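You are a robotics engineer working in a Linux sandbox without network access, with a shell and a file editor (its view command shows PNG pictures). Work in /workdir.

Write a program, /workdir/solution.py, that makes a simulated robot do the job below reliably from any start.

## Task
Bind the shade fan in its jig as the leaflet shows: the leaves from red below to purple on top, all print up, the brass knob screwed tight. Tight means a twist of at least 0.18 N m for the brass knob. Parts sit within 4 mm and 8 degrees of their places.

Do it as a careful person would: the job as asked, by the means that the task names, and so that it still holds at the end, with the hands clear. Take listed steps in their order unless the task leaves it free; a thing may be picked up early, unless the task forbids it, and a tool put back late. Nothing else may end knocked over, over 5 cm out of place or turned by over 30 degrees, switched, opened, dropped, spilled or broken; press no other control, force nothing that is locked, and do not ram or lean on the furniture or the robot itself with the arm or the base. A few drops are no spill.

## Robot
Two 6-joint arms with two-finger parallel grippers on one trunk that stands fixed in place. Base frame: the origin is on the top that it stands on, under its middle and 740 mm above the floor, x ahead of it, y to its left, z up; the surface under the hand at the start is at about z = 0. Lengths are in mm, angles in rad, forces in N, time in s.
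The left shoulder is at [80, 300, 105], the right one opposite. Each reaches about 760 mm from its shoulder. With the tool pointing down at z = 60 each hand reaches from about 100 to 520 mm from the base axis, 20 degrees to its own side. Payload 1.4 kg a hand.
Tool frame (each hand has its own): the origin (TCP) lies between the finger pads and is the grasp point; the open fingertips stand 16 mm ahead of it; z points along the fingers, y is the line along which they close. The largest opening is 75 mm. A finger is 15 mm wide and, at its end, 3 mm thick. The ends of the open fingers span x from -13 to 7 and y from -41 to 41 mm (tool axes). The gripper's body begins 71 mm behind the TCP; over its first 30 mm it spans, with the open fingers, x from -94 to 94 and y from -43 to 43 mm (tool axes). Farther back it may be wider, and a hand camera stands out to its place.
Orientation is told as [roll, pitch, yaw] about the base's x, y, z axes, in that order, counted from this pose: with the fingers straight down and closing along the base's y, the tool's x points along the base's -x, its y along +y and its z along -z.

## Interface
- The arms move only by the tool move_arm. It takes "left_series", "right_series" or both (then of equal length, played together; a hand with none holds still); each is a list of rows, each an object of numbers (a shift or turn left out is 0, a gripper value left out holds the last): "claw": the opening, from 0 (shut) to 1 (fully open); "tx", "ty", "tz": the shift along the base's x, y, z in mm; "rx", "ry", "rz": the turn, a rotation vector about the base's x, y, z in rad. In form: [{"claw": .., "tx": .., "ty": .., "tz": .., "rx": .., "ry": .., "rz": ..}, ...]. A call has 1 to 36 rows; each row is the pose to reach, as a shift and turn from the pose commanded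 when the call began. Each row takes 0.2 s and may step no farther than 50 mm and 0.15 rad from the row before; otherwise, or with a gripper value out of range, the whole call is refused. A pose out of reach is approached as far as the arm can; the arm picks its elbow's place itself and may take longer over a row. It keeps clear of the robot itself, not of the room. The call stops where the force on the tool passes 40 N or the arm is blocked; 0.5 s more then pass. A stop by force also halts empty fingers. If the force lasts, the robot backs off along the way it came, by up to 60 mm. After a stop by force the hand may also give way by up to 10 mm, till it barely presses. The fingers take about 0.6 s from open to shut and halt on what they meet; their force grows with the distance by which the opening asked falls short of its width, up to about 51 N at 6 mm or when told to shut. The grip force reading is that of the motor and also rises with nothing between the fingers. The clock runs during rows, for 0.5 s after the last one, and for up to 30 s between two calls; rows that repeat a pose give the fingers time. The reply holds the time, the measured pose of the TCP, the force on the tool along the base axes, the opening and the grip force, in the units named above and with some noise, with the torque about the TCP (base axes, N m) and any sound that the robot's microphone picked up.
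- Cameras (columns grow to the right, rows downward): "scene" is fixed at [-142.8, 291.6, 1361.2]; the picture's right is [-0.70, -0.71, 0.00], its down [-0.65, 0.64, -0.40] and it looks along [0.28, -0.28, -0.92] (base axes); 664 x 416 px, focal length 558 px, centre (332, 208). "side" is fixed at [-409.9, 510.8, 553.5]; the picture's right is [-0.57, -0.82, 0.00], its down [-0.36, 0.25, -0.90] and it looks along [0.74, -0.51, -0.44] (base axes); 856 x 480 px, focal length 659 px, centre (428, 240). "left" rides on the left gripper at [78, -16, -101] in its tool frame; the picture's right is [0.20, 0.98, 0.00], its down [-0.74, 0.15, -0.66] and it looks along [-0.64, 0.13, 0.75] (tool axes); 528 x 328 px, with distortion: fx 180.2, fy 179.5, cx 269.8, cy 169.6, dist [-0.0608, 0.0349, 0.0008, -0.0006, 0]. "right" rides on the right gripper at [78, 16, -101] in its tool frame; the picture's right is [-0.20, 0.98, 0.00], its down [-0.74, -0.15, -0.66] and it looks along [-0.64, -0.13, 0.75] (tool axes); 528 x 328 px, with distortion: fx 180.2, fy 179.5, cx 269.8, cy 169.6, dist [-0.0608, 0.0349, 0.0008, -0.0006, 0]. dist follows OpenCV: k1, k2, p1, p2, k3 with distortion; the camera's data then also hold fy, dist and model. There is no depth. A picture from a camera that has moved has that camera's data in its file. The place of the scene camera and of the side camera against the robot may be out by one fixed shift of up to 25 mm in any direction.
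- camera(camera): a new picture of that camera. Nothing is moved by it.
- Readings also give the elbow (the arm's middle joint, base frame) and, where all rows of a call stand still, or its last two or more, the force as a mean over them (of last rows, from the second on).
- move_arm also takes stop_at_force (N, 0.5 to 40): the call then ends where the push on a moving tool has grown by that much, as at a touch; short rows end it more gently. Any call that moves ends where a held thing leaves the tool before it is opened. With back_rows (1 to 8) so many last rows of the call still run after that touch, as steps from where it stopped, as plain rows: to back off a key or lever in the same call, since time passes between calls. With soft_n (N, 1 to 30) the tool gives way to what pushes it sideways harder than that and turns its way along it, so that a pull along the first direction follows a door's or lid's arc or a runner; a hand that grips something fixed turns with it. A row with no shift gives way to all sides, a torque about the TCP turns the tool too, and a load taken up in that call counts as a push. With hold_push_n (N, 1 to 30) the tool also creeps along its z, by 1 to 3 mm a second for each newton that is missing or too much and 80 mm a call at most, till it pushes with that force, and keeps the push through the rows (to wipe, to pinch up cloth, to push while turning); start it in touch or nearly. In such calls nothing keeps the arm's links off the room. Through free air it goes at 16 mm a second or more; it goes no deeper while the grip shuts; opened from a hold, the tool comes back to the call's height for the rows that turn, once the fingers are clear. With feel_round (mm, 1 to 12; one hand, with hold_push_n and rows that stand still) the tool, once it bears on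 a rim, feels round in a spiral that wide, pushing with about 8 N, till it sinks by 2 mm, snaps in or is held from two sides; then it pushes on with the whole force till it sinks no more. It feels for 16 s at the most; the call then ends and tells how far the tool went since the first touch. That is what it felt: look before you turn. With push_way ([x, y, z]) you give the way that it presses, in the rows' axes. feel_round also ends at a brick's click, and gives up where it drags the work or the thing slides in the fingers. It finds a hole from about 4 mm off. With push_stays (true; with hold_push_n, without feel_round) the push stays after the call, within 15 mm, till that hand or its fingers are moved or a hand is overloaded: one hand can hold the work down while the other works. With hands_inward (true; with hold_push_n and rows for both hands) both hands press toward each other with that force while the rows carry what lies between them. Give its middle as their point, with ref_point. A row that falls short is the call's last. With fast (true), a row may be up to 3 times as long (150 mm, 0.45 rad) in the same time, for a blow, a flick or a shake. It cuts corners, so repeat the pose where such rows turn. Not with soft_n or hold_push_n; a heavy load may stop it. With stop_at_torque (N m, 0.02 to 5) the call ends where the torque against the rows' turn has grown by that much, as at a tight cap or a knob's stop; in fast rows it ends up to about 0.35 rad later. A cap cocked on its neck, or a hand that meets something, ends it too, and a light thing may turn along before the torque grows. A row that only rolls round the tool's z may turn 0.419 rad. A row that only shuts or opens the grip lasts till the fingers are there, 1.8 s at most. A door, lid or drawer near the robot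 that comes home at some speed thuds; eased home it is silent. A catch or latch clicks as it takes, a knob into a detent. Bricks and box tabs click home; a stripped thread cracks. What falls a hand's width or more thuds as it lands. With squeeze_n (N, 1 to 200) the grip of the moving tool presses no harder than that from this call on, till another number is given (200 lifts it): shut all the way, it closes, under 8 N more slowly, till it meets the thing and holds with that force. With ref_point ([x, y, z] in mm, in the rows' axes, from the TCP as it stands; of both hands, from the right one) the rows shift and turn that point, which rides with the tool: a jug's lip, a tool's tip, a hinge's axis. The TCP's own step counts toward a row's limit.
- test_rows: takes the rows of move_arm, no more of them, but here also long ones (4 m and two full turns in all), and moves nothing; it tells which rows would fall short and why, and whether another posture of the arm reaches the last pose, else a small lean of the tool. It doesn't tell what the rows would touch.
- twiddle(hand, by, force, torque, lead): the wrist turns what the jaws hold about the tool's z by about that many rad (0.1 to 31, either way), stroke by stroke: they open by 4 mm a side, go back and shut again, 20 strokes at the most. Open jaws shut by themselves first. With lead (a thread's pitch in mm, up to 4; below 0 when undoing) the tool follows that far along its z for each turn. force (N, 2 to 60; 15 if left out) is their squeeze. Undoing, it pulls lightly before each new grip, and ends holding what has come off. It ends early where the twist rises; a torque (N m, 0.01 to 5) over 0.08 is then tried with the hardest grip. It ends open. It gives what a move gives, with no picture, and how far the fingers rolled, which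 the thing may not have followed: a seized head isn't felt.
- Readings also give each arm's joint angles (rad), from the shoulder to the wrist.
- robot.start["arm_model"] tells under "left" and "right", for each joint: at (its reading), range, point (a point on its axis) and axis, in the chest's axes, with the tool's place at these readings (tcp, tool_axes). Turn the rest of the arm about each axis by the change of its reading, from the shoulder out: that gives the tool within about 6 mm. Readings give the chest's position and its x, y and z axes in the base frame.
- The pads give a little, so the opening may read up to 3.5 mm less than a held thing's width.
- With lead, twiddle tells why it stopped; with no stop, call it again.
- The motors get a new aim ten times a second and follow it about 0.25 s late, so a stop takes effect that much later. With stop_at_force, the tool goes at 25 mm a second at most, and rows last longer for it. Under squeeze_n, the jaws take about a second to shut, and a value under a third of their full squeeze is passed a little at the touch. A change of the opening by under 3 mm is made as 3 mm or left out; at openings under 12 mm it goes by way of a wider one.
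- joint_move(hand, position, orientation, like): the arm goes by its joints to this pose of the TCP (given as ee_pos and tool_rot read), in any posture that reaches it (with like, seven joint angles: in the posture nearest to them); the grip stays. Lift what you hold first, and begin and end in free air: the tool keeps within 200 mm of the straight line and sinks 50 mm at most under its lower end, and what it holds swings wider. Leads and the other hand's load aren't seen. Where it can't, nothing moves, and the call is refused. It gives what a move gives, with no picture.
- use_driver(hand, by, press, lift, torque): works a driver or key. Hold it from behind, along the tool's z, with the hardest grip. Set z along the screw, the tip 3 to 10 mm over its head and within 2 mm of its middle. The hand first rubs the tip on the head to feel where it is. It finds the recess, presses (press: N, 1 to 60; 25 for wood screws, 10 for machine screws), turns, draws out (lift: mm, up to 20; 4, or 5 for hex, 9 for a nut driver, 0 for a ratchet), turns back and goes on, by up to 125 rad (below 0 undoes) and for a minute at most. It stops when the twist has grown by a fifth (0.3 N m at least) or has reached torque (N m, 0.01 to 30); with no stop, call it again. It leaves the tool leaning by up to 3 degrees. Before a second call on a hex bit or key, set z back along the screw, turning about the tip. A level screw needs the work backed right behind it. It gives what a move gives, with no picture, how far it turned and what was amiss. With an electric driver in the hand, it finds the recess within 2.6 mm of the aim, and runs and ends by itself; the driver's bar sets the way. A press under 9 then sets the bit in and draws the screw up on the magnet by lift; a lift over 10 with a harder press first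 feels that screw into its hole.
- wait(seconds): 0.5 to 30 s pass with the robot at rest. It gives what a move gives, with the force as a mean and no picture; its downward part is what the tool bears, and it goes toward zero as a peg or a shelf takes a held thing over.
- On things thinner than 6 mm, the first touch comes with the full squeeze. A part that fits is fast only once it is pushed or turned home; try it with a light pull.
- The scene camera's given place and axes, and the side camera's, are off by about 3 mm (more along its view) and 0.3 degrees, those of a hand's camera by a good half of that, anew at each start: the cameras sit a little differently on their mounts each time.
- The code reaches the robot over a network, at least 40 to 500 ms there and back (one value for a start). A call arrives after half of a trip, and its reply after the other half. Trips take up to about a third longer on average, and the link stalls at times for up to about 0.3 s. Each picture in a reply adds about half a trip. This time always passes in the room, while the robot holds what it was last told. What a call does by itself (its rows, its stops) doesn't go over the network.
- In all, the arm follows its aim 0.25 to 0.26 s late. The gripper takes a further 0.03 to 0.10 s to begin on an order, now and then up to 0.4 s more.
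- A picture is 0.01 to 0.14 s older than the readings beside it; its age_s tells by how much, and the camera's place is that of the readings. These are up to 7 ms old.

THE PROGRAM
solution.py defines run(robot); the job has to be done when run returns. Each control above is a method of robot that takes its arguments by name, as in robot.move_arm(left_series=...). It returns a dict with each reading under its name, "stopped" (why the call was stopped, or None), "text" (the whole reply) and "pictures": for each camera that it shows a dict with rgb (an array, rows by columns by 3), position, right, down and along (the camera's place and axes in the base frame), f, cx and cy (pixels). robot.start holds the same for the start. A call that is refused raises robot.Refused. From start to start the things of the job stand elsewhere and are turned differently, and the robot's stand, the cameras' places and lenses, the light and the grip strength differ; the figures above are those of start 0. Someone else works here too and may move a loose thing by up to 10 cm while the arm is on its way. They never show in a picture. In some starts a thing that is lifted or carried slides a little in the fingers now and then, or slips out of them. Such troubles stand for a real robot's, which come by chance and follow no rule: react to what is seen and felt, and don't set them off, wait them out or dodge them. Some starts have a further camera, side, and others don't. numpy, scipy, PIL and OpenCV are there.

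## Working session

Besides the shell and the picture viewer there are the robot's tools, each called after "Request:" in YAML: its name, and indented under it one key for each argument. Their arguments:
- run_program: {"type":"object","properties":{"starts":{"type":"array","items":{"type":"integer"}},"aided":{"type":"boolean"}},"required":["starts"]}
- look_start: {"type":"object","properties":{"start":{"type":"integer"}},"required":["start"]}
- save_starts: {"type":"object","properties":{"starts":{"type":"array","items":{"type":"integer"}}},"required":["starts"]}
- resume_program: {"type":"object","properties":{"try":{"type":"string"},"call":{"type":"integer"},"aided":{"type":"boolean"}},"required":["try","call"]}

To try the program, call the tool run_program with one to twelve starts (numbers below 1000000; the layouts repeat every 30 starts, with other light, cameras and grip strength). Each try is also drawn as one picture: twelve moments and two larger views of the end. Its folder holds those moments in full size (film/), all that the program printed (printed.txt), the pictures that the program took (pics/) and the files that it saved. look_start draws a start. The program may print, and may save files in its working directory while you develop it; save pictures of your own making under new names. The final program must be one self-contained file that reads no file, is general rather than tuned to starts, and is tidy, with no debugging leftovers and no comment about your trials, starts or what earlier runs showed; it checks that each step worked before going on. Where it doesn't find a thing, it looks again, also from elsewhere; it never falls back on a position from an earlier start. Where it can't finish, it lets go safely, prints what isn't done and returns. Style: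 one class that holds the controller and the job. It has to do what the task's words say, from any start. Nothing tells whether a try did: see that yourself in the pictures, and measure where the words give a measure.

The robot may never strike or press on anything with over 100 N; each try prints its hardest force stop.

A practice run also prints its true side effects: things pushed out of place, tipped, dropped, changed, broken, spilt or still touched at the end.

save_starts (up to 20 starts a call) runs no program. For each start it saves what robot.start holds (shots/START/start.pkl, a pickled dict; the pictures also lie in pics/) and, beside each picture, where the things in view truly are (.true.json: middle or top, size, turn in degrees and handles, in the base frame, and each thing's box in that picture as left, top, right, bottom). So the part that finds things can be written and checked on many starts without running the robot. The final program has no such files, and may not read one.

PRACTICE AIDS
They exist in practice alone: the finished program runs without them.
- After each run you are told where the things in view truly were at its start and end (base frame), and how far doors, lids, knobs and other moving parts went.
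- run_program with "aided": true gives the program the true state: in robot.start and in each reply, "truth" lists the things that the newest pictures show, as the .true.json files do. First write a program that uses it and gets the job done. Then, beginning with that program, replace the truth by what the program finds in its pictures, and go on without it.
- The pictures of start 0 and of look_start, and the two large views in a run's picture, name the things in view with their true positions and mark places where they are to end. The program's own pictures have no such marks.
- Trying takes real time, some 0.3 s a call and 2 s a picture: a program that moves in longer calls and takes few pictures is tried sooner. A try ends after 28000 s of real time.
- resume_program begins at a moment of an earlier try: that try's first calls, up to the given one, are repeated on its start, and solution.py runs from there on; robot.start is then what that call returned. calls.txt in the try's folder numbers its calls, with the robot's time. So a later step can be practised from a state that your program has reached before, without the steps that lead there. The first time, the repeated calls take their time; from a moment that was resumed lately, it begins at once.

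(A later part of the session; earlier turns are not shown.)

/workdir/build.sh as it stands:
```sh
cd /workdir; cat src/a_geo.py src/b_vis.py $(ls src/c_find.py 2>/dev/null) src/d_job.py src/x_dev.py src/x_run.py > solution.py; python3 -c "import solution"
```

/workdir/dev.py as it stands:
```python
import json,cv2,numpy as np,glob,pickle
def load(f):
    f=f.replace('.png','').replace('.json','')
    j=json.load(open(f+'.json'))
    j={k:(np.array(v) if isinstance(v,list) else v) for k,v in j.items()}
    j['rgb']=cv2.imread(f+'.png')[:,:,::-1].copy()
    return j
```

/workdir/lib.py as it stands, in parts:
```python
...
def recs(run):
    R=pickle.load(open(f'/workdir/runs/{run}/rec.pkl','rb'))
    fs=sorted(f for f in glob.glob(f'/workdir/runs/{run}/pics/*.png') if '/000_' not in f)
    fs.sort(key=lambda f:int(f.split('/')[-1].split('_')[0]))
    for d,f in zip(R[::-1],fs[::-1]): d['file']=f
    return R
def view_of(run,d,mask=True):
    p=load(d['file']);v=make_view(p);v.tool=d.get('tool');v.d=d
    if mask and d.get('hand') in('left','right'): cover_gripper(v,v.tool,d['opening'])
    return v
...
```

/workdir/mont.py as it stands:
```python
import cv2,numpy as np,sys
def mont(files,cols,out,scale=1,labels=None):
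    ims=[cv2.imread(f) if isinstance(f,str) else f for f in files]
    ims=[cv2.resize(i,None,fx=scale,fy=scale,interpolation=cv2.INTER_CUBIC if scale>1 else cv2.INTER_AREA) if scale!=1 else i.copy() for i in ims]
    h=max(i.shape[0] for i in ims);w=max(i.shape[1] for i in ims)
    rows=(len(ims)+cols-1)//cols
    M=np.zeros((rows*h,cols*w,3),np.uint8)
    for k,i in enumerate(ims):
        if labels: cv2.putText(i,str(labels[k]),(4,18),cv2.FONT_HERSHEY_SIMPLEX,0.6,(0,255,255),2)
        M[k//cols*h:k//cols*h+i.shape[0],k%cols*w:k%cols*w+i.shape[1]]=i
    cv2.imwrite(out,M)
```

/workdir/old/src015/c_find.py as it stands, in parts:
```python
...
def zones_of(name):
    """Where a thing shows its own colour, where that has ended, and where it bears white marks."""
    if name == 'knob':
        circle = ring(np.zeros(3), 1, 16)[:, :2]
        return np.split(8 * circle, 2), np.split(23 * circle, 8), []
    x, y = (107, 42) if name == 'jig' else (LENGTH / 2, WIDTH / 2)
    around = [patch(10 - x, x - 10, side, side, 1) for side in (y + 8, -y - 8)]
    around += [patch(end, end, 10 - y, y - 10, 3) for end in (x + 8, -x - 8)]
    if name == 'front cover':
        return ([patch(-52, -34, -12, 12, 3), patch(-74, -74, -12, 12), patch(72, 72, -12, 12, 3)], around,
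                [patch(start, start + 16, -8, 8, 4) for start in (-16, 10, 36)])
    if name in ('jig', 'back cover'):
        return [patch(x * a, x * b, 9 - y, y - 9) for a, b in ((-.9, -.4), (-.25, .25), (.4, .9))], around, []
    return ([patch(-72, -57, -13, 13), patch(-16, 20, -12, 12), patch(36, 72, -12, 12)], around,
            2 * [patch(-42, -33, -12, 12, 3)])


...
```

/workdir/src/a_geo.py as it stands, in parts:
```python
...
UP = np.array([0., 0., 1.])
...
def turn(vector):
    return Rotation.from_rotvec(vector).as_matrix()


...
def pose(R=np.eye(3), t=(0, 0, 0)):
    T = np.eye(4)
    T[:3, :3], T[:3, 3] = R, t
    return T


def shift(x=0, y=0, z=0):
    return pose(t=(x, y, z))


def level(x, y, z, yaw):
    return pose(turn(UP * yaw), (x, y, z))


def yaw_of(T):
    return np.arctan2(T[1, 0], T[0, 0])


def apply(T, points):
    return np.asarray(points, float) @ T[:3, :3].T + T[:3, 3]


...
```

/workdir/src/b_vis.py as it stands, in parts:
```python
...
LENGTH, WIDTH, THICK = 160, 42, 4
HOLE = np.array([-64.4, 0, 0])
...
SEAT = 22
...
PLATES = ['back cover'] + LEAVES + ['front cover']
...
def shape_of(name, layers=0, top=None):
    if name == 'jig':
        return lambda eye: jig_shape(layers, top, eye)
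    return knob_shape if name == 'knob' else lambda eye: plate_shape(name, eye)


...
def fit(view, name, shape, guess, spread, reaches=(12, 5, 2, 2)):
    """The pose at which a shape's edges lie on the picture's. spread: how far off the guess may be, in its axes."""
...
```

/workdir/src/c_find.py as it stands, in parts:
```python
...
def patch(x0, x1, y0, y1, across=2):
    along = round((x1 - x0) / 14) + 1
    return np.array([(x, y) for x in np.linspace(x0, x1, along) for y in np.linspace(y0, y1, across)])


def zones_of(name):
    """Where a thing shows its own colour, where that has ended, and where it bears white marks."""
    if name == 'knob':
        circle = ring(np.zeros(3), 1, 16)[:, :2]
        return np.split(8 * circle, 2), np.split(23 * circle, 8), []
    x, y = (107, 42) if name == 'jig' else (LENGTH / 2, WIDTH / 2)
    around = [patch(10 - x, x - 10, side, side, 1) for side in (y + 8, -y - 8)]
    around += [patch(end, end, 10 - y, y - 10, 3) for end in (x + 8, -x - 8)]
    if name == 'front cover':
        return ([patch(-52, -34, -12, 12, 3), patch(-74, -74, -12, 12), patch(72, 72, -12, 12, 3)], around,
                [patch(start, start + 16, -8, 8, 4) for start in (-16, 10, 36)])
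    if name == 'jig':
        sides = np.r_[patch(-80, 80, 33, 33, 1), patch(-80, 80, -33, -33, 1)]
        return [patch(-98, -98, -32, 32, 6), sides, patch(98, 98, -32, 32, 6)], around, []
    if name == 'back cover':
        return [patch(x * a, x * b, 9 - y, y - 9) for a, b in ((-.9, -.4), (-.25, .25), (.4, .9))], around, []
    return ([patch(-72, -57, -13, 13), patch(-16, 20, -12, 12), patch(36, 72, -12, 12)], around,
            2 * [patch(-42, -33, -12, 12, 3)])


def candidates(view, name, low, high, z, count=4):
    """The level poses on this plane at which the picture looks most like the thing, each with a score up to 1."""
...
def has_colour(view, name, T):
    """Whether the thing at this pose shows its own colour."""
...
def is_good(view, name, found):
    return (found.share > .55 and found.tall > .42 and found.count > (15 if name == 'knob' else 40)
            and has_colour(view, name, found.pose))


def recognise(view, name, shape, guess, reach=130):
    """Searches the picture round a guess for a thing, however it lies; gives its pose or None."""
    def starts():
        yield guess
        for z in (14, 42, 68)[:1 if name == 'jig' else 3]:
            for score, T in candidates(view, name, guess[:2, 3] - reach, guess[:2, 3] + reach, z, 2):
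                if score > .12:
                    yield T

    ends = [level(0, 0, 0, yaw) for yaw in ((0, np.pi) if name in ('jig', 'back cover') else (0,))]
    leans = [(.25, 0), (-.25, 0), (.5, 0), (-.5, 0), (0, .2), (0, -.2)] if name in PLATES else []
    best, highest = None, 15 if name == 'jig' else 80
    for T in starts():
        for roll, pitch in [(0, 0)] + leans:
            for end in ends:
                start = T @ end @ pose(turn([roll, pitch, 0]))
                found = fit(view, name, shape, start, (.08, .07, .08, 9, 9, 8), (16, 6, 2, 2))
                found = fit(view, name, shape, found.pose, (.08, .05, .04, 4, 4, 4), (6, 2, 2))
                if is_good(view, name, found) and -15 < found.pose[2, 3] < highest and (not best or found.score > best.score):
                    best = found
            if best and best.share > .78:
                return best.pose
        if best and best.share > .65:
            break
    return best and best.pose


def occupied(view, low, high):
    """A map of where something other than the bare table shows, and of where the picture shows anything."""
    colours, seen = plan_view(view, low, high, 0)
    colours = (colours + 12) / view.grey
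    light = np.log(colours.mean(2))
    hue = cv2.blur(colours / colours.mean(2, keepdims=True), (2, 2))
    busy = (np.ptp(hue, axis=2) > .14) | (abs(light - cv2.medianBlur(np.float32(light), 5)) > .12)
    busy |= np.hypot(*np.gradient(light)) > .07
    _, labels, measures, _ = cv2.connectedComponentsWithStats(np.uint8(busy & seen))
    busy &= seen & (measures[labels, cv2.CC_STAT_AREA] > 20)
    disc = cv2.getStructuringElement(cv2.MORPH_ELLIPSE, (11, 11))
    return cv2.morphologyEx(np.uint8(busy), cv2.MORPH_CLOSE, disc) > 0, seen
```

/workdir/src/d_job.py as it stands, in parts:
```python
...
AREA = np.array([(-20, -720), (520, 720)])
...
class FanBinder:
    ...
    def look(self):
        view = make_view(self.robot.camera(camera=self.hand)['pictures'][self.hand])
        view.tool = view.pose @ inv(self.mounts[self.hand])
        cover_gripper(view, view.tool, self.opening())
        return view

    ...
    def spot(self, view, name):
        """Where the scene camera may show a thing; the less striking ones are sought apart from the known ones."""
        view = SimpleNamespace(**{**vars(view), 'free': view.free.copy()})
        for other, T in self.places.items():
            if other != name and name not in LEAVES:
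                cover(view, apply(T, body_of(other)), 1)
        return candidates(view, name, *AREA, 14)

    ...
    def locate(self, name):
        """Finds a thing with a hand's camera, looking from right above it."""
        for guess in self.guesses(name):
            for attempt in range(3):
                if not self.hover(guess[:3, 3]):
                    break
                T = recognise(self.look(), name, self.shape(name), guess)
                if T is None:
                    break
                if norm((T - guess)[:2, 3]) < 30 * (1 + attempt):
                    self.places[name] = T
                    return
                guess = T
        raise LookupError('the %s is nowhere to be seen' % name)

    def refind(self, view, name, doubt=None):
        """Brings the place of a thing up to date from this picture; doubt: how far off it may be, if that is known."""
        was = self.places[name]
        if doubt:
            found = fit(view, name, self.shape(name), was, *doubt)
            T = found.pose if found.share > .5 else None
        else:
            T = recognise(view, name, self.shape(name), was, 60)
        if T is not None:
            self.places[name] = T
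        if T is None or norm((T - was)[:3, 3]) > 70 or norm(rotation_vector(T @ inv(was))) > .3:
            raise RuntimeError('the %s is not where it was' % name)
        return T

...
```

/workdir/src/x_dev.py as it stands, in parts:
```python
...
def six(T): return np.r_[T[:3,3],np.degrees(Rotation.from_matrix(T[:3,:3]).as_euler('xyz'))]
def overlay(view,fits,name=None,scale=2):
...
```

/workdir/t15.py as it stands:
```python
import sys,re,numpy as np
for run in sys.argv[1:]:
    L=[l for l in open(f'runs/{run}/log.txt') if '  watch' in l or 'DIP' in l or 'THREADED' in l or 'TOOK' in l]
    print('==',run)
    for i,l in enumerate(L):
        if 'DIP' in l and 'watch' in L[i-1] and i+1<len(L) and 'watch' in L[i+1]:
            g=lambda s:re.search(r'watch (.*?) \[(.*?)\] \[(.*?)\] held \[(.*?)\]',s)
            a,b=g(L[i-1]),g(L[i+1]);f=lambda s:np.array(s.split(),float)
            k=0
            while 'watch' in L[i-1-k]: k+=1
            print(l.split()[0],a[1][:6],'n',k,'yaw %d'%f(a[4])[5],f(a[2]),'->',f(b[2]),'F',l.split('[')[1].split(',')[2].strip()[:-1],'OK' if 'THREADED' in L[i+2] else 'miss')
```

```bash
cd /workdir; cat > t18.py <<'E'
from lib import *
run='015_start15';D={d['n']:d for d in recs(run)}
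d=D[586];v=view_of(run,d);g=d['fits'][0]['guess'];print(six(g))
for sc,T in [(0,g)]+candidates(v,'jig',g[:2,3]-130,g[:2,3]+130,14,2):
  for e in (0,np.pi):
    f=fit(v,'jig',shape_of('jig',9),T@level(0,0,0,e),(.08, .07, .08, 9, 9, 8), (16, 6, 2, 2))
    f=fit(v,'jig',shape_of('jig',9),f.pose,(.08, .05, .04, 4, 4, 4), (6, 2, 2))
    print(round(sc,2),six(T),six(f.pose),'%.2f %.2f %.0f'%(f.share,f.tall,f.count),has_colour(v,'jig',f.pose))
    if not e and not sc: overlay(v,[f],'v/a.png')
E
python3 t18.py
```

```text
[213.5 383.4  -4.3   3.4   3.7  -5.8]
0 [213.5 383.4  -4.3   3.4   3.7  -5.8] [215.8 392.7   4.4   4.7   0.4  -6.1] 0.65 0.34 127 True
0 [213.5 383.4  -4.3   3.4   3.7  -5.8] [211.5 393.2   4.4  -4.8  -0.5 173.9] 0.66 0.24 113 True
0.79 [235.5 261.4   2.    0.    0.   15. ] [240.4 253.2  14.5  -7.3  -9.   -3.4] 0.32 0.10 77 True
0.79 [235.5 261.4   2.    0.    0.   15. ] [236.5 246.1   0.9  10.2   3.8 173.9] 0.29 0.06 80 True
0.72 [339.5 317.4   2.    0.    0.  100. ] [342.5 309.7   3.8   2.9   3.9 104.8] 0.24 0.37 58 True
0.72 [339.5 317.4   2.    0.    0.  100. ] [344.3 314.3  -0.5  -0.7  -4.6 -80.5] 0.19 0.35 44 True
```

```bash
cd /workdir; cat > ed.py <<'E'
def sub(path,pairs):
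    s=open(path).read()
    for a,b in pairs:
        assert s.count(a)==1,(path,a[:60],s.count(a))
        s=s.replace(a,b)
    open(path,'w').write(s)
def between(path,a,b,new):
    s=open(path).read();i=s.index(a);j=s.index(b,i) if b else len(s)
    open(path,'w').write(s[:i]+new+s[j:])
E
python3 - <<'E'
from ed import *
C='src/c_find.py'
sub(C,[("""    if name == 'jig':
        sides = np.r_[patch(-80, 80, 33, 33, 1), patch(-80, 80, -33, -33, 1)]
        return [patch(-98, -98, -32, 32, 6), sides, patch(98, 98, -32, 32, 6)], around, []
    if name == 'back cover':
""","""    if name in ('jig', 'back cover'):
""")])
between(C,'def recognise','def occupied','''def hints(view, name, layers, low, high, z=14, count=4):
    """Candidates for a thing; a jig that holds plates is sought by the uppermost one."""
    if name != 'jig' or not layers:
        return candidates(view, name, low, high, z, count)
    found = candidates(view, PLATES[layers - 1], low, high, SEAT + THICK * layers, count)
    return [(score, level(*T[:2, 3], 0, yaw_of(T))) for score, T in found]


def recognise(view, name, guess, layers=0, top=None, reach=130):
    """Searches the picture round a guess for a thing, however it lies; gives its pose or None."""
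    def starts():
        yield guess
        for z in (14, 42, 68)[:1 if name == 'jig' else 3]:
            for score, T in hints(view, name, layers, guess[:2, 3] - reach, guess[:2, 3] + reach, z, 2):
                if score > .12:
                    yield T

    shape, best, highest = shape_of(name, layers, top), None, 18 if name == 'jig' else 80
    ends = [level(0, 0, 0, yaw) for yaw in ((0, np.pi) if name in ('jig', 'back cover') else (0,))]
    changes = [shift(x) for x in (0, 22, -22)]
    if name in PLATES:
        changes += [pose(turn(lean)) for lean in np.array([(5, 0, 0), (-5, 0, 0), (10, 0, 0), (-10, 0, 0), (0, 4, 0), (0, -4, 0)]) / 20]
    for T in starts():
        for change in changes:
            for end in ends:
                found = fit(view, name, shape, T @ change @ end, (.08, .07, .08, 9, 9, 8), (16, 6, 2, 2))
                found = fit(view, name, shape, found.pose, (.08, .05, .04, 4, 4, 4), (6, 2, 2))
                if is_good(view, name, found) and -18 < found.pose[2, 3] < highest and (not best or found.score > best.score):
                    best = found
            if best and best.share > .76:
                return best.pose
        if best and best.share > .65:
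            break
    return best and best.pose


''')
sub('src/d_job.py',[("recognise(self.look(), name, self.shape(name), guess)","recognise(self.look(), name, guess, self.layers, self.top)"),
("recognise(view, name, self.shape(name), was, 60)","recognise(view, name, was, self.layers, self.top, 60)"),
("return candidates(view, name, *AREA, 14)","return hints(view, name, self.layers, *AREA)")])
E
sh build.sh
cat > t18.py <<'E'
from lib import *
for run,ns,name,L in (('015_start15',[586,589,603],'jig',9),('015_start7',[165,169,172],'yellow',3),('015_start5',[9],'back cover',0),('015_start5',[6],'jig',0),('015_start5',[273],'teal',0)):
    D={d['n']:d for d in recs(run)}
    for n in ns:
        v=view_of(run,D[n]);g=D[n]['fits'][0]['guess'];t=time.time()
        T=recognise(v,name,g,L)
        print(run,n,name,None if T is None else six(T),D[n]['truth'].get(name,{}).get('centre'),'%.1fs'%(time.time()-t))
E
python3 t18.py
```

```text
015_start15 586 jig [233.3 390.8   3.6   4.3   0.7  -6.1] [233.0, 377.0, 32.0] 0.4s
015_start15 589 jig [247.5 389.2   7.9   6.   -2.2  -6.6] [233.0, 377.0, 32.0] 1.1s
015_start15 603 jig None [233.0, 377.0, 32.0] 1.8s
015_start7 165 yellow None [147.0, -466.0, 16.0] 4.6s
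015_start7 169 yellow None [147.0, -466.0, 16.0] 4.0s
015_start7 172 yellow None [147.0, -466.0, 16.0] 3.5s
015_start5 9 back cover [ 184.4 -129.9   -0.8   -1.8   -0.1   55.6] [182.0, -127.0, 22.0] 0.1s
015_start5 6 jig [ 304.3 -171.8   -1.5    0.3   -0.3  -87.1] [305.0, -170.0, 32.0] 0.4s
015_start5 273 teal [124.8  28.2  15.9   2.9  -6.5 -96.4] [141.0, 73.0, 16.0] 0.2s
```

Request:
run_program:
  starts: [0,5,7,9,15,29]
  aided: true

```text
start 0: the program ran to its end; ended at 1265 s after 860 calls; force stops 0; side effects: none; picture: runs/016_start0/film.png
truly, at the start (base frame, mm): binding jig middle [237.0, -124.0, 32.0], turned 168.0 degrees; back cover middle [452.0, -86.0, 36.0], turned -94.0 degrees; red shade leaf middle [352.0, 118.0, 16.0], turned -93.0 degrees; orange shade leaf middle [362.0, -383.0, 16.0], turned -110.0 degrees; yellow shade leaf middle [223.0, -331.0, 16.0], turned -109.0 degrees; green shade leaf middle [278.0, 121.0, 16.0], turned -91.0 degrees; teal shade leaf middle [130.0, 126.0, 16.0], turned -90.0 degrees; blue shade leaf middle [293.0, -357.0, 16.0], turned -114.0 degrees; purple shade leaf middle [431.0, -409.0, 16.0], turned -112.0 degrees; front cover middle [204.0, 123.0, 16.0], turned -94.0 degrees; brass knob middle [328.0, 0.0, 7.0], turned -60.0 degrees; leaf rest middle [327.0, -370.0, 7.0], turned -111.0 degrees; tape cuttings box middle [575.0, 335.0, 35.0], turned -90.0 degrees; cover rest middle [452.0, -86.0, 7.0], turned -94.0 degrees; leaf rest middle [241.0, 122.0, 7.0], turned -92.0 degrees; leaflet middle [612.0, -141.0, 133.0], turned -91.0 degrees
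truly, at the end (base frame, mm): binding jig middle [237.0, -124.0, 32.0], turned 168.0 degrees; back cover middle [238.0, -124.0, 44.0], turned 167.0 degrees; red shade leaf middle [237.0, -125.0, 28.0], turned 168.0 degrees; orange shade leaf middle [238.0, -124.0, 32.0], turned 167.0 degrees; yellow shade leaf middle [238.0, -124.0, 36.0], turned 167.0 degrees; green shade leaf middle [238.0, -125.0, 40.0], turned 168.0 degrees; teal shade leaf middle [238.0, -125.0, 44.0], turned 168.0 degrees; blue shade leaf middle [238.0, -125.0, 48.0], turned 168.0 degrees; purple shade leaf middle [237.0, -125.0, 52.0], turned 168.0 degrees; front cover middle [238.0, -125.0, 56.0], turned 168.0 degrees; brass knob middle [300.0, -138.0, 64.0], turned -90.0 degrees; leaf rest middle [327.0, -370.0, 7.0], turned -111.0 degrees
layers 9 ['knob: the knob does not go onto the post', 'put knob']

start 5: the program ran to its end; ended at 938 s after 622 calls; force stops 0; side effects: none; picture: runs/016_start5/film.png
truly, at the start (base frame, mm): binding jig middle [305.0, -170.0, 32.0], turned -90.0 degrees; back cover middle [182.0, -127.0, 22.0], turned 53.0 degrees; red shade leaf middle [362.0, 50.0, 16.0], turned -97.0 degrees; orange shade leaf middle [336.0, -439.0, 16.0], turned -90.0 degrees; yellow shade leaf middle [188.0, -437.0, 16.0], turned -89.0 degrees; green shade leaf middle [288.0, 58.0, 16.0], turned -95.0 degrees; teal shade leaf middle [141.0, 73.0, 16.0], turned -94.0 degrees; blue shade leaf middle [262.0, -438.0, 16.0], turned -94.0 degrees; purple shade leaf middle [410.0, -440.0, 16.0], turned -92.0 degrees; front cover middle [215.0, 65.0, 16.0], turned -98.0 degrees; brass knob middle [153.0, -82.0, 7.0], turned 6.0 degrees; tape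 cuttings box middle [575.0, 285.0, 35.0], turned -90.0 degrees; leaf rest middle [299.0, -438.0, 7.0], turned -91.0 degrees; leaf rest middle [251.0, 62.0, 7.0], turned -96.0 degrees; teal t-shirt middle [429.0, -900.0, 2.0], its own corners (two of the hem, then the upper outer ends) [[660.0, -1067.0, 2.0], [660.0, -734.0, 2.0], [314.0, -648.0, 3.0], [314.0, -1152.0, 3.0]], the middle of its top edge [226.0, -900.0, 2.0], 100% lying open; dye lot cards box middle [615.0, -515.0, 30.0], turned -90.0 degrees
truly, at the end (base frame, mm): binding jig middle [305.0, -170.0, 32.0], turned -90.0 degrees; back cover middle [305.0, -169.0, 44.0], turned -90.0 degrees; red shade leaf middle [305.0, -170.0, 28.0], turned -91.0 degrees; orange shade leaf middle [305.0, -169.0, 32.0], turned -91.0 degrees; yellow shade leaf middle [305.0, -169.0, 36.0], turned -91.0 degrees; green shade leaf middle [305.0, -170.0, 40.0], turned -90.0 degrees; teal shade leaf middle [305.0, -169.0, 44.0], turned -90.0 degrees; blue shade leaf middle [305.0, -170.0, 48.0], turned -90.0 degrees; purple shade leaf middle [306.0, -169.0, 52.0], turned -90.0 degrees; front cover middle [305.0, -169.0, 56.0], turned -90.0 degrees; brass knob middle [305.0, -105.0, 64.0], turned 82.0 degrees; leaf rest middle [299.0, -438.0, 7.0], turned -91.0 degrees
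layers 9 []

start 7: the program ran to its end; ended at 1693 s after 905 calls; force stops 0; side effects: none; picture: runs/016_start7/film.png
truly, at the start (base frame, mm): binding jig middle [255.0, -170.0, 32.0], turned -90.0 degrees; back cover middle [350.0, -130.0, 30.0], turned 86.0 degrees; red shade leaf middle [354.0, 146.0, 16.0], turned -75.0 degrees; orange shade leaf middle [293.0, -444.0, 16.0], turned -80.0 degrees; yellow shade leaf middle [147.0, -466.0, 16.0], turned -79.0 degrees; green shade leaf middle [283.0, 125.0, 16.0], turned -73.0 degrees; teal shade leaf middle [141.0, 83.0, 16.0], turned -72.0 degrees; blue shade leaf middle [220.0, -455.0, 16.0], turned -84.0 degrees; purple shade leaf middle [367.0, -433.0, 16.0], turned -82.0 degrees; front cover middle [212.0, 104.0, 16.0], turned -76.0 degrees; brass knob middle [141.0, -196.0, 7.0], turned 91.0 degrees; tape cuttings box middle [525.0, 285.0, 35.0], turned -90.0 degrees; cover rest middle [386.0, -187.0, 7.0], turned -95.0 degrees; leaflet middle [547.0, -137.0, 133.0], turned -90.0 degrees; leaf rest middle [257.0, -449.0, 7.0], turned -81.0 degrees; leaf rest middle [247.0, 115.0, 7.0], turned -74.0 degrees
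truly, at the end (base frame, mm): binding jig middle [255.0, -170.0, 32.0], turned -90.0 degrees; back cover middle [255.0, -170.0, 44.0], turned -90.0 degrees; red shade leaf middle [256.0, -170.0, 28.0], turned -90.0 degrees; orange shade leaf middle [255.0, -170.0, 32.0], turned -90.0 degrees; yellow shade leaf middle [255.0, -170.0, 36.0], turned -90.0 degrees; green shade leaf middle [255.0, -169.0, 40.0], turned -90.0 degrees; teal shade leaf middle [255.0, -169.0, 44.0], turned -90.0 degrees; blue shade leaf middle [255.0, -169.0, 48.0], turned -90.0 degrees; purple shade leaf middle [255.0, -170.0, 52.0], turned -90.0 degrees; front cover middle [255.0, -169.0, 56.0], turned -89.0 degrees; brass knob middle [255.0, -106.0, 64.0], turned 159.0 degrees; leaf rest middle [257.0, -449.0, 7.0], turned -81.0 degrees
layers 9 ['put orange', 'put yellow', 'put blue', 'knob: the knob does not go onto the post', 'put knob']

start 9: the program ran to its end; ended at 1071 s after 794 calls; force stops 0; side effects: none; picture: runs/016_start9/film.png
truly, at the start (base frame, mm): binding jig middle [254.0, 444.0, 32.0], turned 20.0 degrees; back cover middle [246.0, 294.0, 22.0], turned -7.0 degrees; red shade leaf middle [414.0, 633.0, 16.0], turned -90.0 degrees; orange shade leaf middle [360.0, 121.0, 16.0], turned -91.0 degrees; yellow shade leaf middle [212.0, 126.0, 16.0], turned -90.0 degrees; green shade leaf middle [340.0, 632.0, 16.0], turned -88.0 degrees; teal shade leaf middle [192.0, 630.0, 16.0], turned -87.0 degrees; blue shade leaf middle [286.0, 123.0, 16.0], turned -95.0 degrees; purple shade leaf middle [434.0, 118.0, 16.0], turned -93.0 degrees; front cover middle [266.0, 631.0, 16.0], turned -91.0 degrees; brass knob middle [92.0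, 171.0, 7.0], turned -134.0 degrees; teal t-shirt middle [429.0, -350.0, 2.0], its own corners (two of the hem, then the upper outer ends) [[660.0, -517.0, 2.0], [660.0, -184.0, 2.0], [314.0, -98.0, 3.0], [314.0, -602.0, 3.0]], the middle of its top edge [226.0, -350.0, 2.0], 100% lying open; cover rest middle [410.0, 380.0, 7.0], turned -90.0 degrees; leaf rest middle [323.0, 122.0, 7.0], turned -92.0 degrees; leaflet middle [603.0, 386.0, 133.0], turned -88.0 degrees; dye lot cards box middle [615.0, 35.0, 30.0], turned -90.0 degrees
truly, at the end (base frame, mm): binding jig middle [254.0, 444.0, 32.0], turned 20.0 degrees; back cover middle [255.0, 444.0, 44.0], turned 20.0 degrees; red shade leaf middle [255.0, 444.0, 28.0], turned 20.0 degrees; orange shade leaf middle [254.0, 445.0, 32.0], turned 20.0 degrees; yellow shade leaf middle [255.0, 444.0, 36.0], turned 20.0 degrees; green shade leaf middle [255.0, 444.0, 40.0], turned 20.0 degrees; teal shade leaf middle [254.0, 444.0, 44.0], turned 20.0 degrees; blue shade leaf middle [254.0, 444.0, 48.0], turned 20.0 degrees; purple shade leaf middle [254.0, 444.0, 52.0], turned 20.0 degrees; front cover middle [255.0, 444.0, 56.0], turned 20.0 degrees; brass knob middle [194.0, 423.0, 64.0], turned 61.0 degrees; leaf rest middle [303.0, 632.0, 7.0], turned -89.0 degrees; cover rest middle [410.0, 380.0, 7.0], turned -90.0 degrees
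layers 9 ['back cover: the back cover cannot be taken like this', 'put red', 'put green', 'put teal', 'put front cover']

start 15: the program ran to its end; ended at 292 s after 215 calls; force stops 0; side effects: none; picture: runs/016_start15/film.png
truly, at the start (base frame, mm): binding jig middle [233.0, 377.0, 32.0], turned -4.0 degrees; back cover middle [448.0, 468.0, 30.0], turned 98.0 degrees; red shade leaf middle [397.0, 657.0, 16.0], turned -86.0 degrees; orange shade leaf middle [314.0, 202.0, 16.0], turned -99.0 degrees; yellow shade leaf middle [168.0, 229.0, 16.0], turned -98.0 degrees; green shade leaf middle [323.0, 651.0, 16.0], turned -84.0 degrees; teal shade leaf middle [176.0, 637.0, 16.0], turned -83.0 degrees; blue shade leaf middle [241.0, 216.0, 16.0], turned -103.0 degrees; purple shade leaf middle [386.0, 189.0, 16.0], turned -101.0 degrees; front cover middle [249.0, 644.0, 16.0], turned -87.0 degrees; brass knob middle [205.0, 498.0, 7.0], turned -115.0 degrees; teal t-shirt middle [429.0, -350.0, 2.0], its own corners (two of the hem, then the upper outer ends) [[660.0, -517.0, 2.0], [660.0, -184.0, 2.0], [314.0, -98.0, 3.0], [314.0, -602.0, 3.0]], the middle of its top edge [226.0, -350.0, 2.0], 100% lying open; leaf rest middle [286.0, 647.0, 7.0], turned -85.0 degrees; cover rest middle [403.0, 401.0, 7.0], turned -94.0 degrees; dye lot cards box middle [615.0, 35.0, 30.0], turned -90.0 degrees; leaf rest middle [277.0, 209.0, 7.0], turned -100.0 degrees
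truly, at the end (base frame, mm): binding jig middle [233.0, 377.0, 32.0], turned -4.0 degrees; back cover middle [232.0, 377.0, 44.0], turned -3.0 degrees; red shade leaf middle [232.0, 376.0, 28.0], turned -3.0 degrees; orange shade leaf middle [233.0, 377.0, 32.0], turned -3.0 degrees; yellow shade leaf middle [168.0, 229.0, 16.0], turned -98.0 degrees; green shade leaf middle [323.0, 651.0, 16.0], turned -84.0 degrees; teal shade leaf middle [176.0, 637.0, 16.0], turned -83.0 degrees; blue shade leaf middle [241.0, 216.0, 16.0], turned -103.0 degrees; purple shade leaf middle [386.0, 189.0, 16.0], turned -101.0 degrees; front cover middle [249.0, 644.0, 16.0], turned -87.0 degrees; brass knob middle [205.0, 498.0, 7.0], turned -115.0 degrees; leaf rest middle [286.0, 647.0, 7.0], turned -85.0 degrees; cover rest middle [402.0, 401.0, 7.0], turned -94.0 degrees; leaf rest middle [277.0, 209.0, 7.0], turned -100.0 degrees
Not done: yellow, green, teal, blue, purple, front cover, knob (the yellow is out of reach).
layers 3 ['put back cover', 'put red', 'yellow: the yellow is out of reach']

start 29: the program ran to its end; ended at 849 s after 577 calls; force stops 0; side effects: none; picture: runs/016_start29/film.png
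truly, at the start (base frame, mm): binding jig middle [305.0, 380.0, 32.0], turned -90.0 degrees; back cover middle [436.0, 377.0, 36.0], turned -68.0 degrees; red shade leaf middle [308.0, 594.0, 16.0], turned -118.0 degrees; orange shade leaf middle [304.0, 84.0, 16.0], turned -111.0 degrees; yellow shade leaf middle [167.0, 139.0, 16.0], turned -110.0 degrees; green shade leaf middle [242.0, 627.0, 16.0], turned -116.0 degrees; teal shade leaf middle [109.0, 694.0, 16.0], turned -115.0 degrees; blue shade leaf middle [235.0, 111.0, 16.0], turned -115.0 degrees; purple shade leaf middle [373.0, 56.0, 16.0], turned -113.0 degrees; front cover middle [176.0, 661.0, 16.0], turned -119.0 degrees; brass knob middle [217.0, 405.0, 7.0], turned 171.0 degrees; cover rest middle [410.0, 342.0, 7.0], turned -104.0 degrees; teal t-shirt middle [429.0, -350.0, 2.0], its own corners (two of the hem, then the upper outer ends) [[660.0, -517.0, 2.0], [660.0, -184.0, 2.0], [314.0, -98.0, 3.0], [314.0, -602.0, 3.0]], the middle of its top edge [226.0, -350.0, 2.0], 100% lying open; leaflet middle [612.0, 413.0, 133.0], turned -89.0 degrees; leaf rest middle [270.0, 98.0, 7.0], turned -112.0 degrees; dye lot cards box middle [615.0, 35.0, 30.0], turned -90.0 degrees
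truly, at the end (base frame, mm): binding jig middle [305.0, 380.0, 32.0], turned -90.0 degrees; back cover middle [305.0, 381.0, 44.0], turned -90.0 degrees; red shade leaf middle [305.0, 381.0, 28.0], turned -90.0 degrees; orange shade leaf middle [306.0, 380.0, 32.0], turned -90.0 degrees; yellow shade leaf middle [305.0, 381.0, 36.0], turned -90.0 degrees; green shade leaf middle [305.0, 381.0, 40.0], turned -90.0 degrees; teal shade leaf middle [305.0, 381.0, 44.0], turned -90.0 degrees; blue shade leaf middle [305.0, 381.0, 48.0], turned -90.0 degrees; purple shade leaf middle [306.0, 381.0, 52.0], turned -90.0 degrees; front cover middle [305.0, 382.0, 56.0], turned -89.0 degrees; brass knob middle [305.0, 445.0, 64.0], turned -167.0 degrees; leaf rest middle [209.0, 644.0, 7.0], turned -117.0 degrees
layers 9 []
```

```bash
cd /workdir; for s in 0 5 7 9 29; do echo == $s; L=runs/016_start$s/log.txt; grep -E "STROKE" $L | cut -c1-200| tail -1; echo gaps $(grep -E " KNOB " $L | awk '{print $4}'); echo true $(grep -E " KNOB " $L | sed 's/.*TRUE \[[^]]*\] \([-0-9.]*\) tilt [0-9]* z \[\([0-9]*\).*TRUE.*/\2:\1/');  echo M $(grep " END " $L | sed 's/.*END \[[^,]*,[^,]*,\([^]]*\)\].*/\1/'); grep -E "TIGHTEN|STOPPED" $L | cut -c1-200; done; python3 t15.py 016_start{0,5,7,9,29} | grep -E "==|knob|miss"
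```

```text
== 0
753 995 STROKE 21 [array([0., 0., 0.]), array([-1.2,  3.4,  1.8]), array([-0. ,  6.1,  2.9]), array([3.4, 8. , 3. ]), array([9.1, 9.2, 2.4])]
gaps 7.03 6.45 5.72 5.35 5.42 2.55 4.57 4.21 2.77 2.77 3.31 1.09 0.83 2.22 1.61 2.21 2.22 1.33
true 63:130.0 63:-24.0 62:-175.0 62:35.0 62:-115.0 61:95.0 61:-56.0 60:154.0 60:5.0 60:-146.0 59:64.0 59:-85.0 58:125.0 58:-25.0 58:-88.0 58:-89.0 58:-89.0 58:-90.0
M 0.01 0.04 0.04 0.04 0.06 0.04 0.05 0.07 0.05 -0.01 0.06 0.01 0.06 0.06 0.08 0.07 0.05 -0.09
853 1251 STOPPED move_arm stopped in row 5 (right hand): the torque grew by the amount asked; the commanded pose is now the measured one
853 1253 TIGHTEN True 26.40 0.13 [-0.01, -0.13, -0.01] [-0.05, -0.08, -0.09]
== 5
521 679 STROKE 21 [array([0., 0., 0.]), array([-2.2,  0.7, -0.4]), array([-3.2,  1. , -1.2]), array([-2.8,  1.1, -2.5]), array([-1.2,  1. , -4.3])]
gaps 5.52 5.08 5.20 4.44 3.38 2.94 2.27 2.16 1.75 1.72 1.33 0.94 0.78 0.13 -0.19 -0.49 0.52
true 63:-58.0 63:150.0 62:-1.0 62:-153.0 62:54.0 61:-98.0 61:108.0 60:-47.0 60:159.0 59:6.0 59:-143.0 59:67.0 58:-83.0 58:127.0 58:90.0 58:89.0 58:82.0
M 0.02 0.05 0.02 0.03 0.07 0.03 0.03 0.05 0.05 0.01 0.05 0.06 0.01 -0.02 0.06 0.1 -0.02
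615 923 STOPPED move_arm stopped in row 5 (right hand): the torque grew by the amount asked; the commanded pose is now the measured one
615 925 TIGHTEN True 26.70 0.13 [-0.02, 0.0, 0.0] [0.02, 0.04, -0.02]
== 7
810 1419 STROKE 21 [array([0., 0., 0.]), array([-1.2,  3. ,  0.5]), array([-0.7,  5.3,  0.6]), array([1.5, 7.1, 0.2]), array([ 5.5,  8.3, -0.5])]
gaps 5.23 4.42 3.94 3.26 2.19 2.90 1.43 1.75 1.04 0.95 0.61 -0.59 -0.47 -1.25 -2.22 -4.33
true 63:20.0 63:-131.0 62:80.0 62:-69.0 62:142.0 61:-9.0 61:-158.0 60:51.0 60:-99.0 60:112.0 59:-39.0 59:172.0 58:22.0 58:-128.0 58:162.0 58:159.0
M 0.05 0.04 0.04 0.05 0.07 0.06 0.08 0.05 0.06 0.03 0.05 0.08 0.06 0.04 -0.01 -0.02
892 1655 STOPPED move_arm stopped in row 30 (right hand): the torque grew by the amount asked; the commanded pose is now the measured one
892 1666 TIGHTEN False 26.30 1.15 [0.0, -0.02, 0.01] [0.01, 0.01, -0.01]
898 1675 STOPPED move_arm stopped in row 3 (right hand): the torque grew by the amount asked; the commanded pose is now the measured one
898 1677 TIGHTEN True 26.90 0.04 [-0.04, 0.03, 0.01] [-0.05, 0.02, -0.02]
== 9
627 730 STROKE 13 [array([0., 0., 0.]), array([-0.8,  0.2,  0.9]), array([-1.6, -0.5,  0.5])]
gaps 7.52 6.74 6.42 6.34 5.84 5.44 5.52 6.00 5.81 4.69 4.48 4.79 4.35 3.99 4.00 3.74 3.40 3.05 3.04 2.85 2.72 2.32 2.23 2.08 1.53 1.67 1.45 1.75
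true 63:-56.0 63:-148.0 63:119.0 63:27.0 62:-64.0 62:-155.0 62:115.0 62:24.0 61:-66.0 61:-155.0 61:114.0 61:25.0 60:-66.0 60:-155.0 60:115.0 60:25.0 59:-65.0 59:-156.0 59:115.0 59:24.0 58:-65.0 58:-155.0 58:115.0 58:63.0 58:62.0 58:62.0 58:62.0 58:61.0
M 0.05 0.04 0.06 0.01 0.04 0.06 0.05 0.05 0.06 0.06 0.06 0.01 0.06 0.03 -0.01 0.05 0.02 0.03 0.04 0.03 0.05 0.06 0.08 0.12 0.11 0.1 0.16 0.02
787 1060 STOPPED move_arm stopped in row 3 (left hand): the torque grew by the amount asked; the commanded pose is now the measured one
787 1061 TIGHTEN True 26.60 0.01 [0.02, 0.0, -0.01] [-0.01, 0.0, 0.02]
== 29
476 598 STROKE 21 [array([0., 0., 0.]), array([-1. , -2.9, -0.5]), array([-2.4, -4.4, -0.7]), array([-4.2, -4.3, -0.7]), array([-6.4, -2.8, -0.4])]
gaps 5.82 4.46 4.20 3.87 3.47 1.63 1.26 2.11 2.38 1.28 1.04 1.22 0.75 0.24 -0.86 -0.72 -0.53
true 63:53.0 63:-98.0 62:110.0 62:-42.0 62:165.0 61:12.0 61:-142.0 60:62.0 60:-90.0 59:119.0 59:-31.0 59:179.0 58:29.0 58:-121.0 58:-161.0 58:-161.0 58:-167.0
M 0.06 0.03 0.06 0.0 0.06 0.08 0.05 0.03 0.02 0.06 0.07 0.08 0.01 0.09 0.08 0.01 -0.03
570 839 STOPPED move_arm stopped in row 5 (left hand): the torque grew by the amount asked; the commanded pose is now the measured one
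570 841 TIGHTEN True 26.90 0.11 [-0.02, 0.03, -0.01] [0.01, 0.0, -0.03]
== 016_start0
75 red n 4 yaw 0 [-2.  -0.8  4.2] -> [-1.8 -0.  -1.6] F 3.2 miss
81 red n 3 yaw 0 [-3.5 -1.   3.1] -> [-3.1 -0.4 -1. ] F 3.4 miss
89 red n 4 yaw 0 [-3.3 -1.   4.3] -> [-3.7 -0.1 -1.1] F 4.0 miss
446 knob n 2 yaw 135 [5.3 2.6 4.3] -> [5.6 2.3 1.4] F 7.5 miss
464 knob n 9 yaw 135 [-1.3 -0.6  6.3] -> [-1.1 -0.2  1.9] F 6.9 miss
486 knob n 11 yaw 135 [-0.8  0.1  6.7] -> [-1.   0.2  1.9] F 5.8 miss
502 knob n 8 yaw 135 [-1.2  0.6  5.4] -> [-0.8  0.8  1.8] F 5.2 miss
510 knob n 4 yaw 135 [ 0.8 -0.3  6.6] -> [ 1.9 -0.1  1.7] F 5.3 miss
532 knob n 11 yaw 135 [-2.6  0.2  6.2] -> [-2.5  0.5  2.4] F 7.0 miss
544 knob n 6 yaw 135 [-1.   0.9  6.9] -> [-0.9  1.3  2.1] F 5.1 miss
564 knob n 10 yaw 135 [-1.3 -1.4  6.1] -> [-1.  -1.1  2.3] F 7.2 miss
570 knob n 3 yaw 135 [2.5 0.5 5.4] -> [2.9 0.6 2.4] F 5.5 miss
594 knob n 12 yaw 135 [-4.6  0.2  6.8] -> [-4.   0.3  2.8] F 4.7 miss
652 knob n 2 yaw -44 [5.8 4.7 3.6] -> [5.8 4.9 1.1] F 5.1 miss
676 knob n 12 yaw -44 [-2.3 -0.4  6.2] -> [-2.   0.   2.7] F 6.8 miss
692 knob n 8 yaw -44 [-0.5  0.3  6.3] -> [-0.2  0.6  2.7] F 6.0 miss
714 knob n 11 yaw -44 [-1.6 -0.5  6.5] -> [-1.3  0.1  2.8] F 5.5 miss
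734 knob n 10 yaw -44 [0.2 0.2 5.2] -> [ 1.4 -1.1 -0.4] F 3.3 OK
== 016_start5
82 red n 8 yaw 0 [-1.5 -0.   4.2] -> [-0.5 -1.  -2.1] F 3.6 miss
98 red n 8 yaw 0 [-3.4  1.2  2.9] -> [-2.8  0.5 -2.6] F 3.7 miss
492 knob n 2 yaw -150 [ 2.9 -6.   3.8] -> [ 3.7 -6.3 -1.3] F 3.9 miss
502 knob n 5 yaw -150 [-1.2  0.3  4. ] -> [-0.2 -0.2 -4.7] F 5.5 OK
== 016_start7
328 teal n 7 yaw 0 [-1.4 -0.4  4. ] -> [-0.9 -0.8 -1. ] F 3.7 miss
485 front  n 4 yaw 0 [-2.1  0.6  3.5] -> [-2.8  0.4 -1. ] F 2.7 miss
493 front  n 4 yaw 0 [-2.   0.8  4.7] -> [-2.4 -0.5 -0.7] F 4.1 miss
573 knob n 3 yaw 165 [ 2.3 -6.4  1.5] -> [ 3.8 -6.7 -2.7] F 2.0 miss
579 knob n 3 yaw 165 [-1.7 -1.   1.7] -> [-0.6 -1.2 -2.4] F 4.6 miss
593 knob n 7 yaw 165 [-2.6 -1.2  1.2] -> [-0.7 -0.7 -1.2] F 5.6 miss
613 knob n 10 yaw 165 [-2.7 -1.   1.8] -> [-1.4 -1.1 -2.1] F 4.5 miss
637 knob n 12 yaw 165 [-1.7 -0.9  2.1] -> [ 0.2 -0.6 -0.6] F 5.4 miss
647 knob n 5 yaw 165 [-4.2 -0.9  1.4] -> [-2.4 -0.8 -1.7] F 3.8 miss
663 knob n 8 yaw 165 [-2.7  1.1  2.7] -> [-2.   0.8 -0.6] F 5.5 miss
681 knob n 9 yaw 165 [-3.1 -2.   2.4] -> [-2.4 -2.  -1.7] F 5.8 miss
691 knob n 5 yaw 165 [ 0.5 -0.8  2.5] -> [ 1.6 -0.9 -1. ] F 5.0 miss
711 knob n 10 yaw 165 [-5.5  0.1  2.6] -> [-4.4 -0.2 -1.1] F 5.1 miss
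771 knob n 3 yaw -134 [ 2.6 -5.5  3.3] -> [ 3.6 -5.8 -0.9] F 5.8 miss
791 knob n 10 yaw -134 [-1.6  0.6  4.2] -> [-0.8 -0.2 -4.4] F 2.8 OK
== 016_start9
309 green n 7 yaw -179 [0.9 0.8 4.5] -> [-0.3  0.6 -1.7] F 1.7 miss
598 knob n 2 yaw 134 [-2.8 -5.6  5.2] -> [-3.9 -6.1 -0.3] F 9.6 miss
610 knob n 6 yaw 134 [1.4 0.9 6.1] -> [ 1.7  1.  -3.3] F 5.2 OK
== 016_start29
445 knob n 2 yaw -105 [-0.9 -5.8  3.2] -> [ 0.1 -6.4 -1.2] F 3.6 miss
457 knob n 6 yaw -105 [-1.8 -0.3  4.2] -> [-0.7  0.5 -3.8] F 2.8 OK
```

```bash
cd /workdir; grep -E "TROUBLE|PLAN|LOCATED|short" runs/016_start15/log.txt | awk '$1>160' | cut -c1-190 | head -12; grep -c short runs/016_start*/log.txt
```

```text
170 277 LOCATED yellow right [158.4 262.3  22.1   2.1   2.6 -98.6] TRUE [168.0, 229.0, 16.0] -98.0 tilt 0 z [14.0, 18.0]
172 283    short left row 29, 30 (row 29: the arm would meet the robot's body; short by 51.0 mm and 0.419 rad; no clear posture reaches the last pose from here; it does with the tool
173 283    short left row 16, 17 (row 16: joint 4 at its end (1 is at the shoulder); short by 133.0 mm and 0.925 rad; no clear posture reaches the last pose from here; it does with t
174 283    short left row 24 (row 24: the arm would meet the robot's body; short by 92.0 mm and 0.297 rad; no clear posture reaches the last pose from here; it does with the tool tur
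175 283    short left row 23 (row 23: the arm would meet the robot's body; short by 99.0 mm and 0.262 rad; no clear posture reaches the last pose from here; it does with the tool tur
176 283    short left row 17, 18, 19, 20, 21, 22, 23 (row 17: the arm would meet the robot's body; short by 3.0 mm and 0.052 rad; no clear posture reaches the last pose from here; it
177 283    short left row 18, 19, 20, 21, 22, 23, 24 (row 18: the arm would meet the robot's body; short by 8.0 mm and 0.157 rad; no clear posture reaches the last pose from here; it
178 283    short left row 18, 19, 20 (row 18: joint 1 at its end (1 is at the shoulder); short by 7.0 mm and 0.401 rad; no clear posture reaches the last pose from here; it does with
179 283    short left row 18, 19, 20 (row 18: joint 1 at its end (1 is at the shoulder); short by 47.0 mm and 0.681 rad; no clear posture reaches the last pose from here; it does wit
180 283    short left row 24 (row 24: the arm would meet the robot's body; short by 92.0 mm and 0.297 rad; no clear posture reaches the last pose from here; it does with the tool tur
181 283    short left row 23 (row 23: the arm would meet the robot's body; short by 99.0 mm and 0.262 rad; no clear posture reaches the last pose from here; it does with the tool tur
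182 283    short left row 16, 17 (row 16: joint 4 at its end (1 is at the shoulder); short by 133.0 mm and 0.925 rad; no clear posture reaches the last pose from here; it does with t
runs/016_start0/log.txt:0
runs/016_start15/log.txt:40
runs/016_start29/log.txt:0
runs/016_start5/log.txt:3
runs/016_start7/log.txt:6
runs/016_start9/log.txt:78
```

```bash
cd /workdir; python3 t15.py 016_start{0,5,7,9,29} | grep -v knob | grep -A1 -E "miss" | grep OK; cat > t19.py <<'E'
from lib import *
import sys,re
for run in sys.argv[1:]:
    D={d['n']:d for d in recs(run)}
    L=[l for l in open(f'runs/{run}/log.txt') if '  watch' in l or 'DIP' in l or 'THREADED' in l or 'TOOK' in l]
    print('==',run)
    for i,l in enumerate(L):
        if 'DIP' in l and 'watch knob' in L[i+1]:
            n=int(L[i+1].split()[0]);d=D[n];t=d['truth'];k=t['knob'];c=t['front cover'];j=t['jig']
            b=t['back cover'];P=np.mean([apply(level(*t[p]['centre'][:2],0,np.radians(t[p]['yaw'])),HOLE) for p in PLATES if p in t],0)
            off=turn(UP*-np.radians(j['yaw']))@(np.array(k['centre'])-P)
            print(n,'meas',re.search(r'knob (\[.*?\])',L[i+1])[1],'true',off,'tilt',k['tilt'],'held',six(d['held'])[:5],'jigfit %.0f'%d['fits'][-1]['score'],'OK' if 'THR' in L[i+2] else '')
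E
python3 t19.py 016_start{0,5,7,9,29}
```

```text
101 red n 6 yaw 0 [-1.7  0.3  3.3] -> [-1.4  0.5 -6.4] F 0.0 OK
116 red n 9 yaw 0 [-3.3  1.   3.8] -> [-1.6 -0.6 -7.8] F 0.1 OK
334 teal n 3 yaw 0 [-2.3  1.   4.9] -> [-0.6 -0.2 -9.3] F 1.1 OK
513 front  n 10 yaw 0 [-2.3  0.9  4.2] -> [-1.  -0.8 -7.9] F 0.1 OK
323 green n 7 yaw -179 [1.9 0.  3.5] -> [-0.6 -0.4 -8.9] F -1.2 OK
== 016_start0
447 meas [5.6 2.3 1.4] true [ 4.8  3.6 73. ] tilt 2 held [ -4.    0.3  17.6 179.9   0. ] jigfit 136 
465 meas [-1.1 -0.2  1.9] true [-1.8  1.1 73. ] tilt 3 held [ -3.9   0.1  17.2 179.6   0.3] jigfit 130 
487 meas [-1.   0.2  1.9] true [-2.   2.1 73. ] tilt 3 held [ -3.9   0.1  17.2 179.6   0.3] jigfit 137 
503 meas [-0.8  0.8  1.8] true [-2.   2.1 73. ] tilt 2 held [ -3.9   0.1  17.2 179.6   0.3] jigfit 129 
511 meas [ 1.9 -0.1  1.7] true [ 0.2  1.6 73. ] tilt 2 held [ -3.9   0.1  17.3 179.7   0.3] jigfit 130 
533 meas [-2.5  0.5  2.4] true [-3.9  1.7 73. ] tilt 3 held [ -3.9   0.1  17.2 179.6   0.4] jigfit 136 
545 meas [-0.9  1.3  2.1] true [-2.1  3.1 73. ] tilt 2 held [ -3.9   0.1  17.2 179.8   0.4] jigfit 127 
565 meas [-1.  -1.1  2.3] true [-2.5 -0.  73. ] tilt 2 held [ -3.9   0.1  17.3 179.6   0.2] jigfit 126 
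571 meas [2.9 0.6 2.4] true [ 1.2  1.8 73. ] tilt 2 held [ -4.    0.2  17.5 179.5   0.1] jigfit 143 
595 meas [-4.   0.3  2.8] true [-5.8  1.2 73. ] tilt 3 held [ -3.9  -0.   17.1 179.5   0.5] jigfit 123 
653 meas [5.8 4.9 1.1] true [ 5.8  4.7 73. ] tilt 2 held [  1.3   2.4  17.3 180.    1.8] jigfit 93 
677 meas [-2.   0.   2.7] true [-3.6  0.7 73. ] tilt 4 held [  1.2   2.3  17.2 179.9   2.4] jigfit 137 
693 meas [-0.2  0.6  2.7] true [-1.6  1.1 73. ] tilt 4 held [  1.3   2.3  17.2 179.8   2.2] jigfit 153 
715 meas [-1.3  0.1  2.8] true [-2.6  0.9 73. ] tilt 4 held [   1.2    2.3   17.3 -179.9    2.2] jigfit 152 
735 meas [ 1.4 -1.1 -0.4] true [-0.2 -0.2 70. ] tilt 0 held [   1.2    2.3   17.3 -179.9    2.2] jigfit 144 OK
== 016_start5
493 meas [ 3.7 -6.3 -1.3] true [ 5.4 -5.9 73. ] tilt 0 held [   1.9   -0.7   18.3 -179.4    1.9] jigfit 110 
503 meas [-0.2 -0.2 -4.7] true [ 0.6  0.1 70. ] tilt 0 held [   2.    -0.7   18.2 -179.5    1.7] jigfit 115 OK
== 016_start7
574 meas [ 3.8 -6.7 -2.7] true [ 6.7 -8.2 74. ] tilt 3 held [   2.9   -1.3   17.9 -179.4    1.6] jigfit 65 
580 meas [-0.6 -1.2 -2.4] true [ 0.7 -2.2 73. ] tilt 2 held [   3.1   -1.5   17.5 -179.2    1.8] jigfit 64 
594 meas [-0.7 -0.7 -1.2] true [-0.3 -2.2 73. ] tilt 2 held [   3.    -1.4   17.8 -179.4    2. ] jigfit 63 
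614 meas [-1.4 -1.1 -2.1] true [-0.3 -2.3 73. ] tilt 3 held [   3.1   -1.4   17.6 -179.3    1.5] jigfit 70 
638 meas [ 0.2 -0.6 -0.6] true [ 0.7 -1.5 73. ] tilt 3 held [   3.    -1.5   17.7 -179.3    2. ] jigfit 73 
648 meas [-2.4 -0.8 -1.7] true [-1.3 -1.8 73. ] tilt 3 held [   2.8   -1.3   18.  -179.2    1.4] jigfit 75 
664 meas [-2.   0.8 -0.6] true [-1.3  0.1 73. ] tilt 2 held [   3.    -1.4   17.8 -179.3    2. ] jigfit 67 
682 meas [-2.4 -2.  -1.7] true [-1.3 -3.1 73. ] tilt 2 held [   3.    -1.4   17.7 -179.3    1.8] jigfit 79 
692 meas [ 1.6 -0.9 -1. ] true [ 2.7 -2.1 73. ] tilt 2 held [   3.1   -1.5   17.6 -179.     1.7] jigfit 71 
712 meas [-4.4 -0.2 -1.1] true [-3.4 -1.1 73. ] tilt 2 held [   2.9   -1.4   17.9 -179.4    1.9] jigfit 55 
772 meas [ 3.6 -5.8 -0.9] true [ 5.6 -5.1 73. ] tilt 1 held [   1.6    0.6   17.2 -179.4    2.4] jigfit 91 
792 meas [-0.8 -0.2 -4.4] true [ 0.5  0.8 70. ] tilt 1 held [   2.     0.8   16.8 -179.3    2.7] jigfit 84 OK
== 016_start9
599 meas [-3.9 -6.1 -0.3] true [-4.5 -6.1 74. ] tilt 2 held [  0.9  -0.3  18.8 178.4   1.3] jigfit 86 
611 meas [ 1.7  1.  -3.3] true [-0.2  1.6 70. ] tilt 2 held [  0.8  -0.2  19.  178.2   1.1] jigfit 77 OK
== 016_start29
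446 meas [ 0.1 -6.4 -1.2] true [ 1.2 -5.5 73. ] tilt 1 held [ -0.8   0.7  17.3 178.2  -1.9] jigfit 78 
458 meas [-0.7  0.5 -3.8] true [ 0.2  1.2 71. ] tilt 2 held [ -0.7   0.6  17.5 177.3  -2.3] jigfit 77 OK
```

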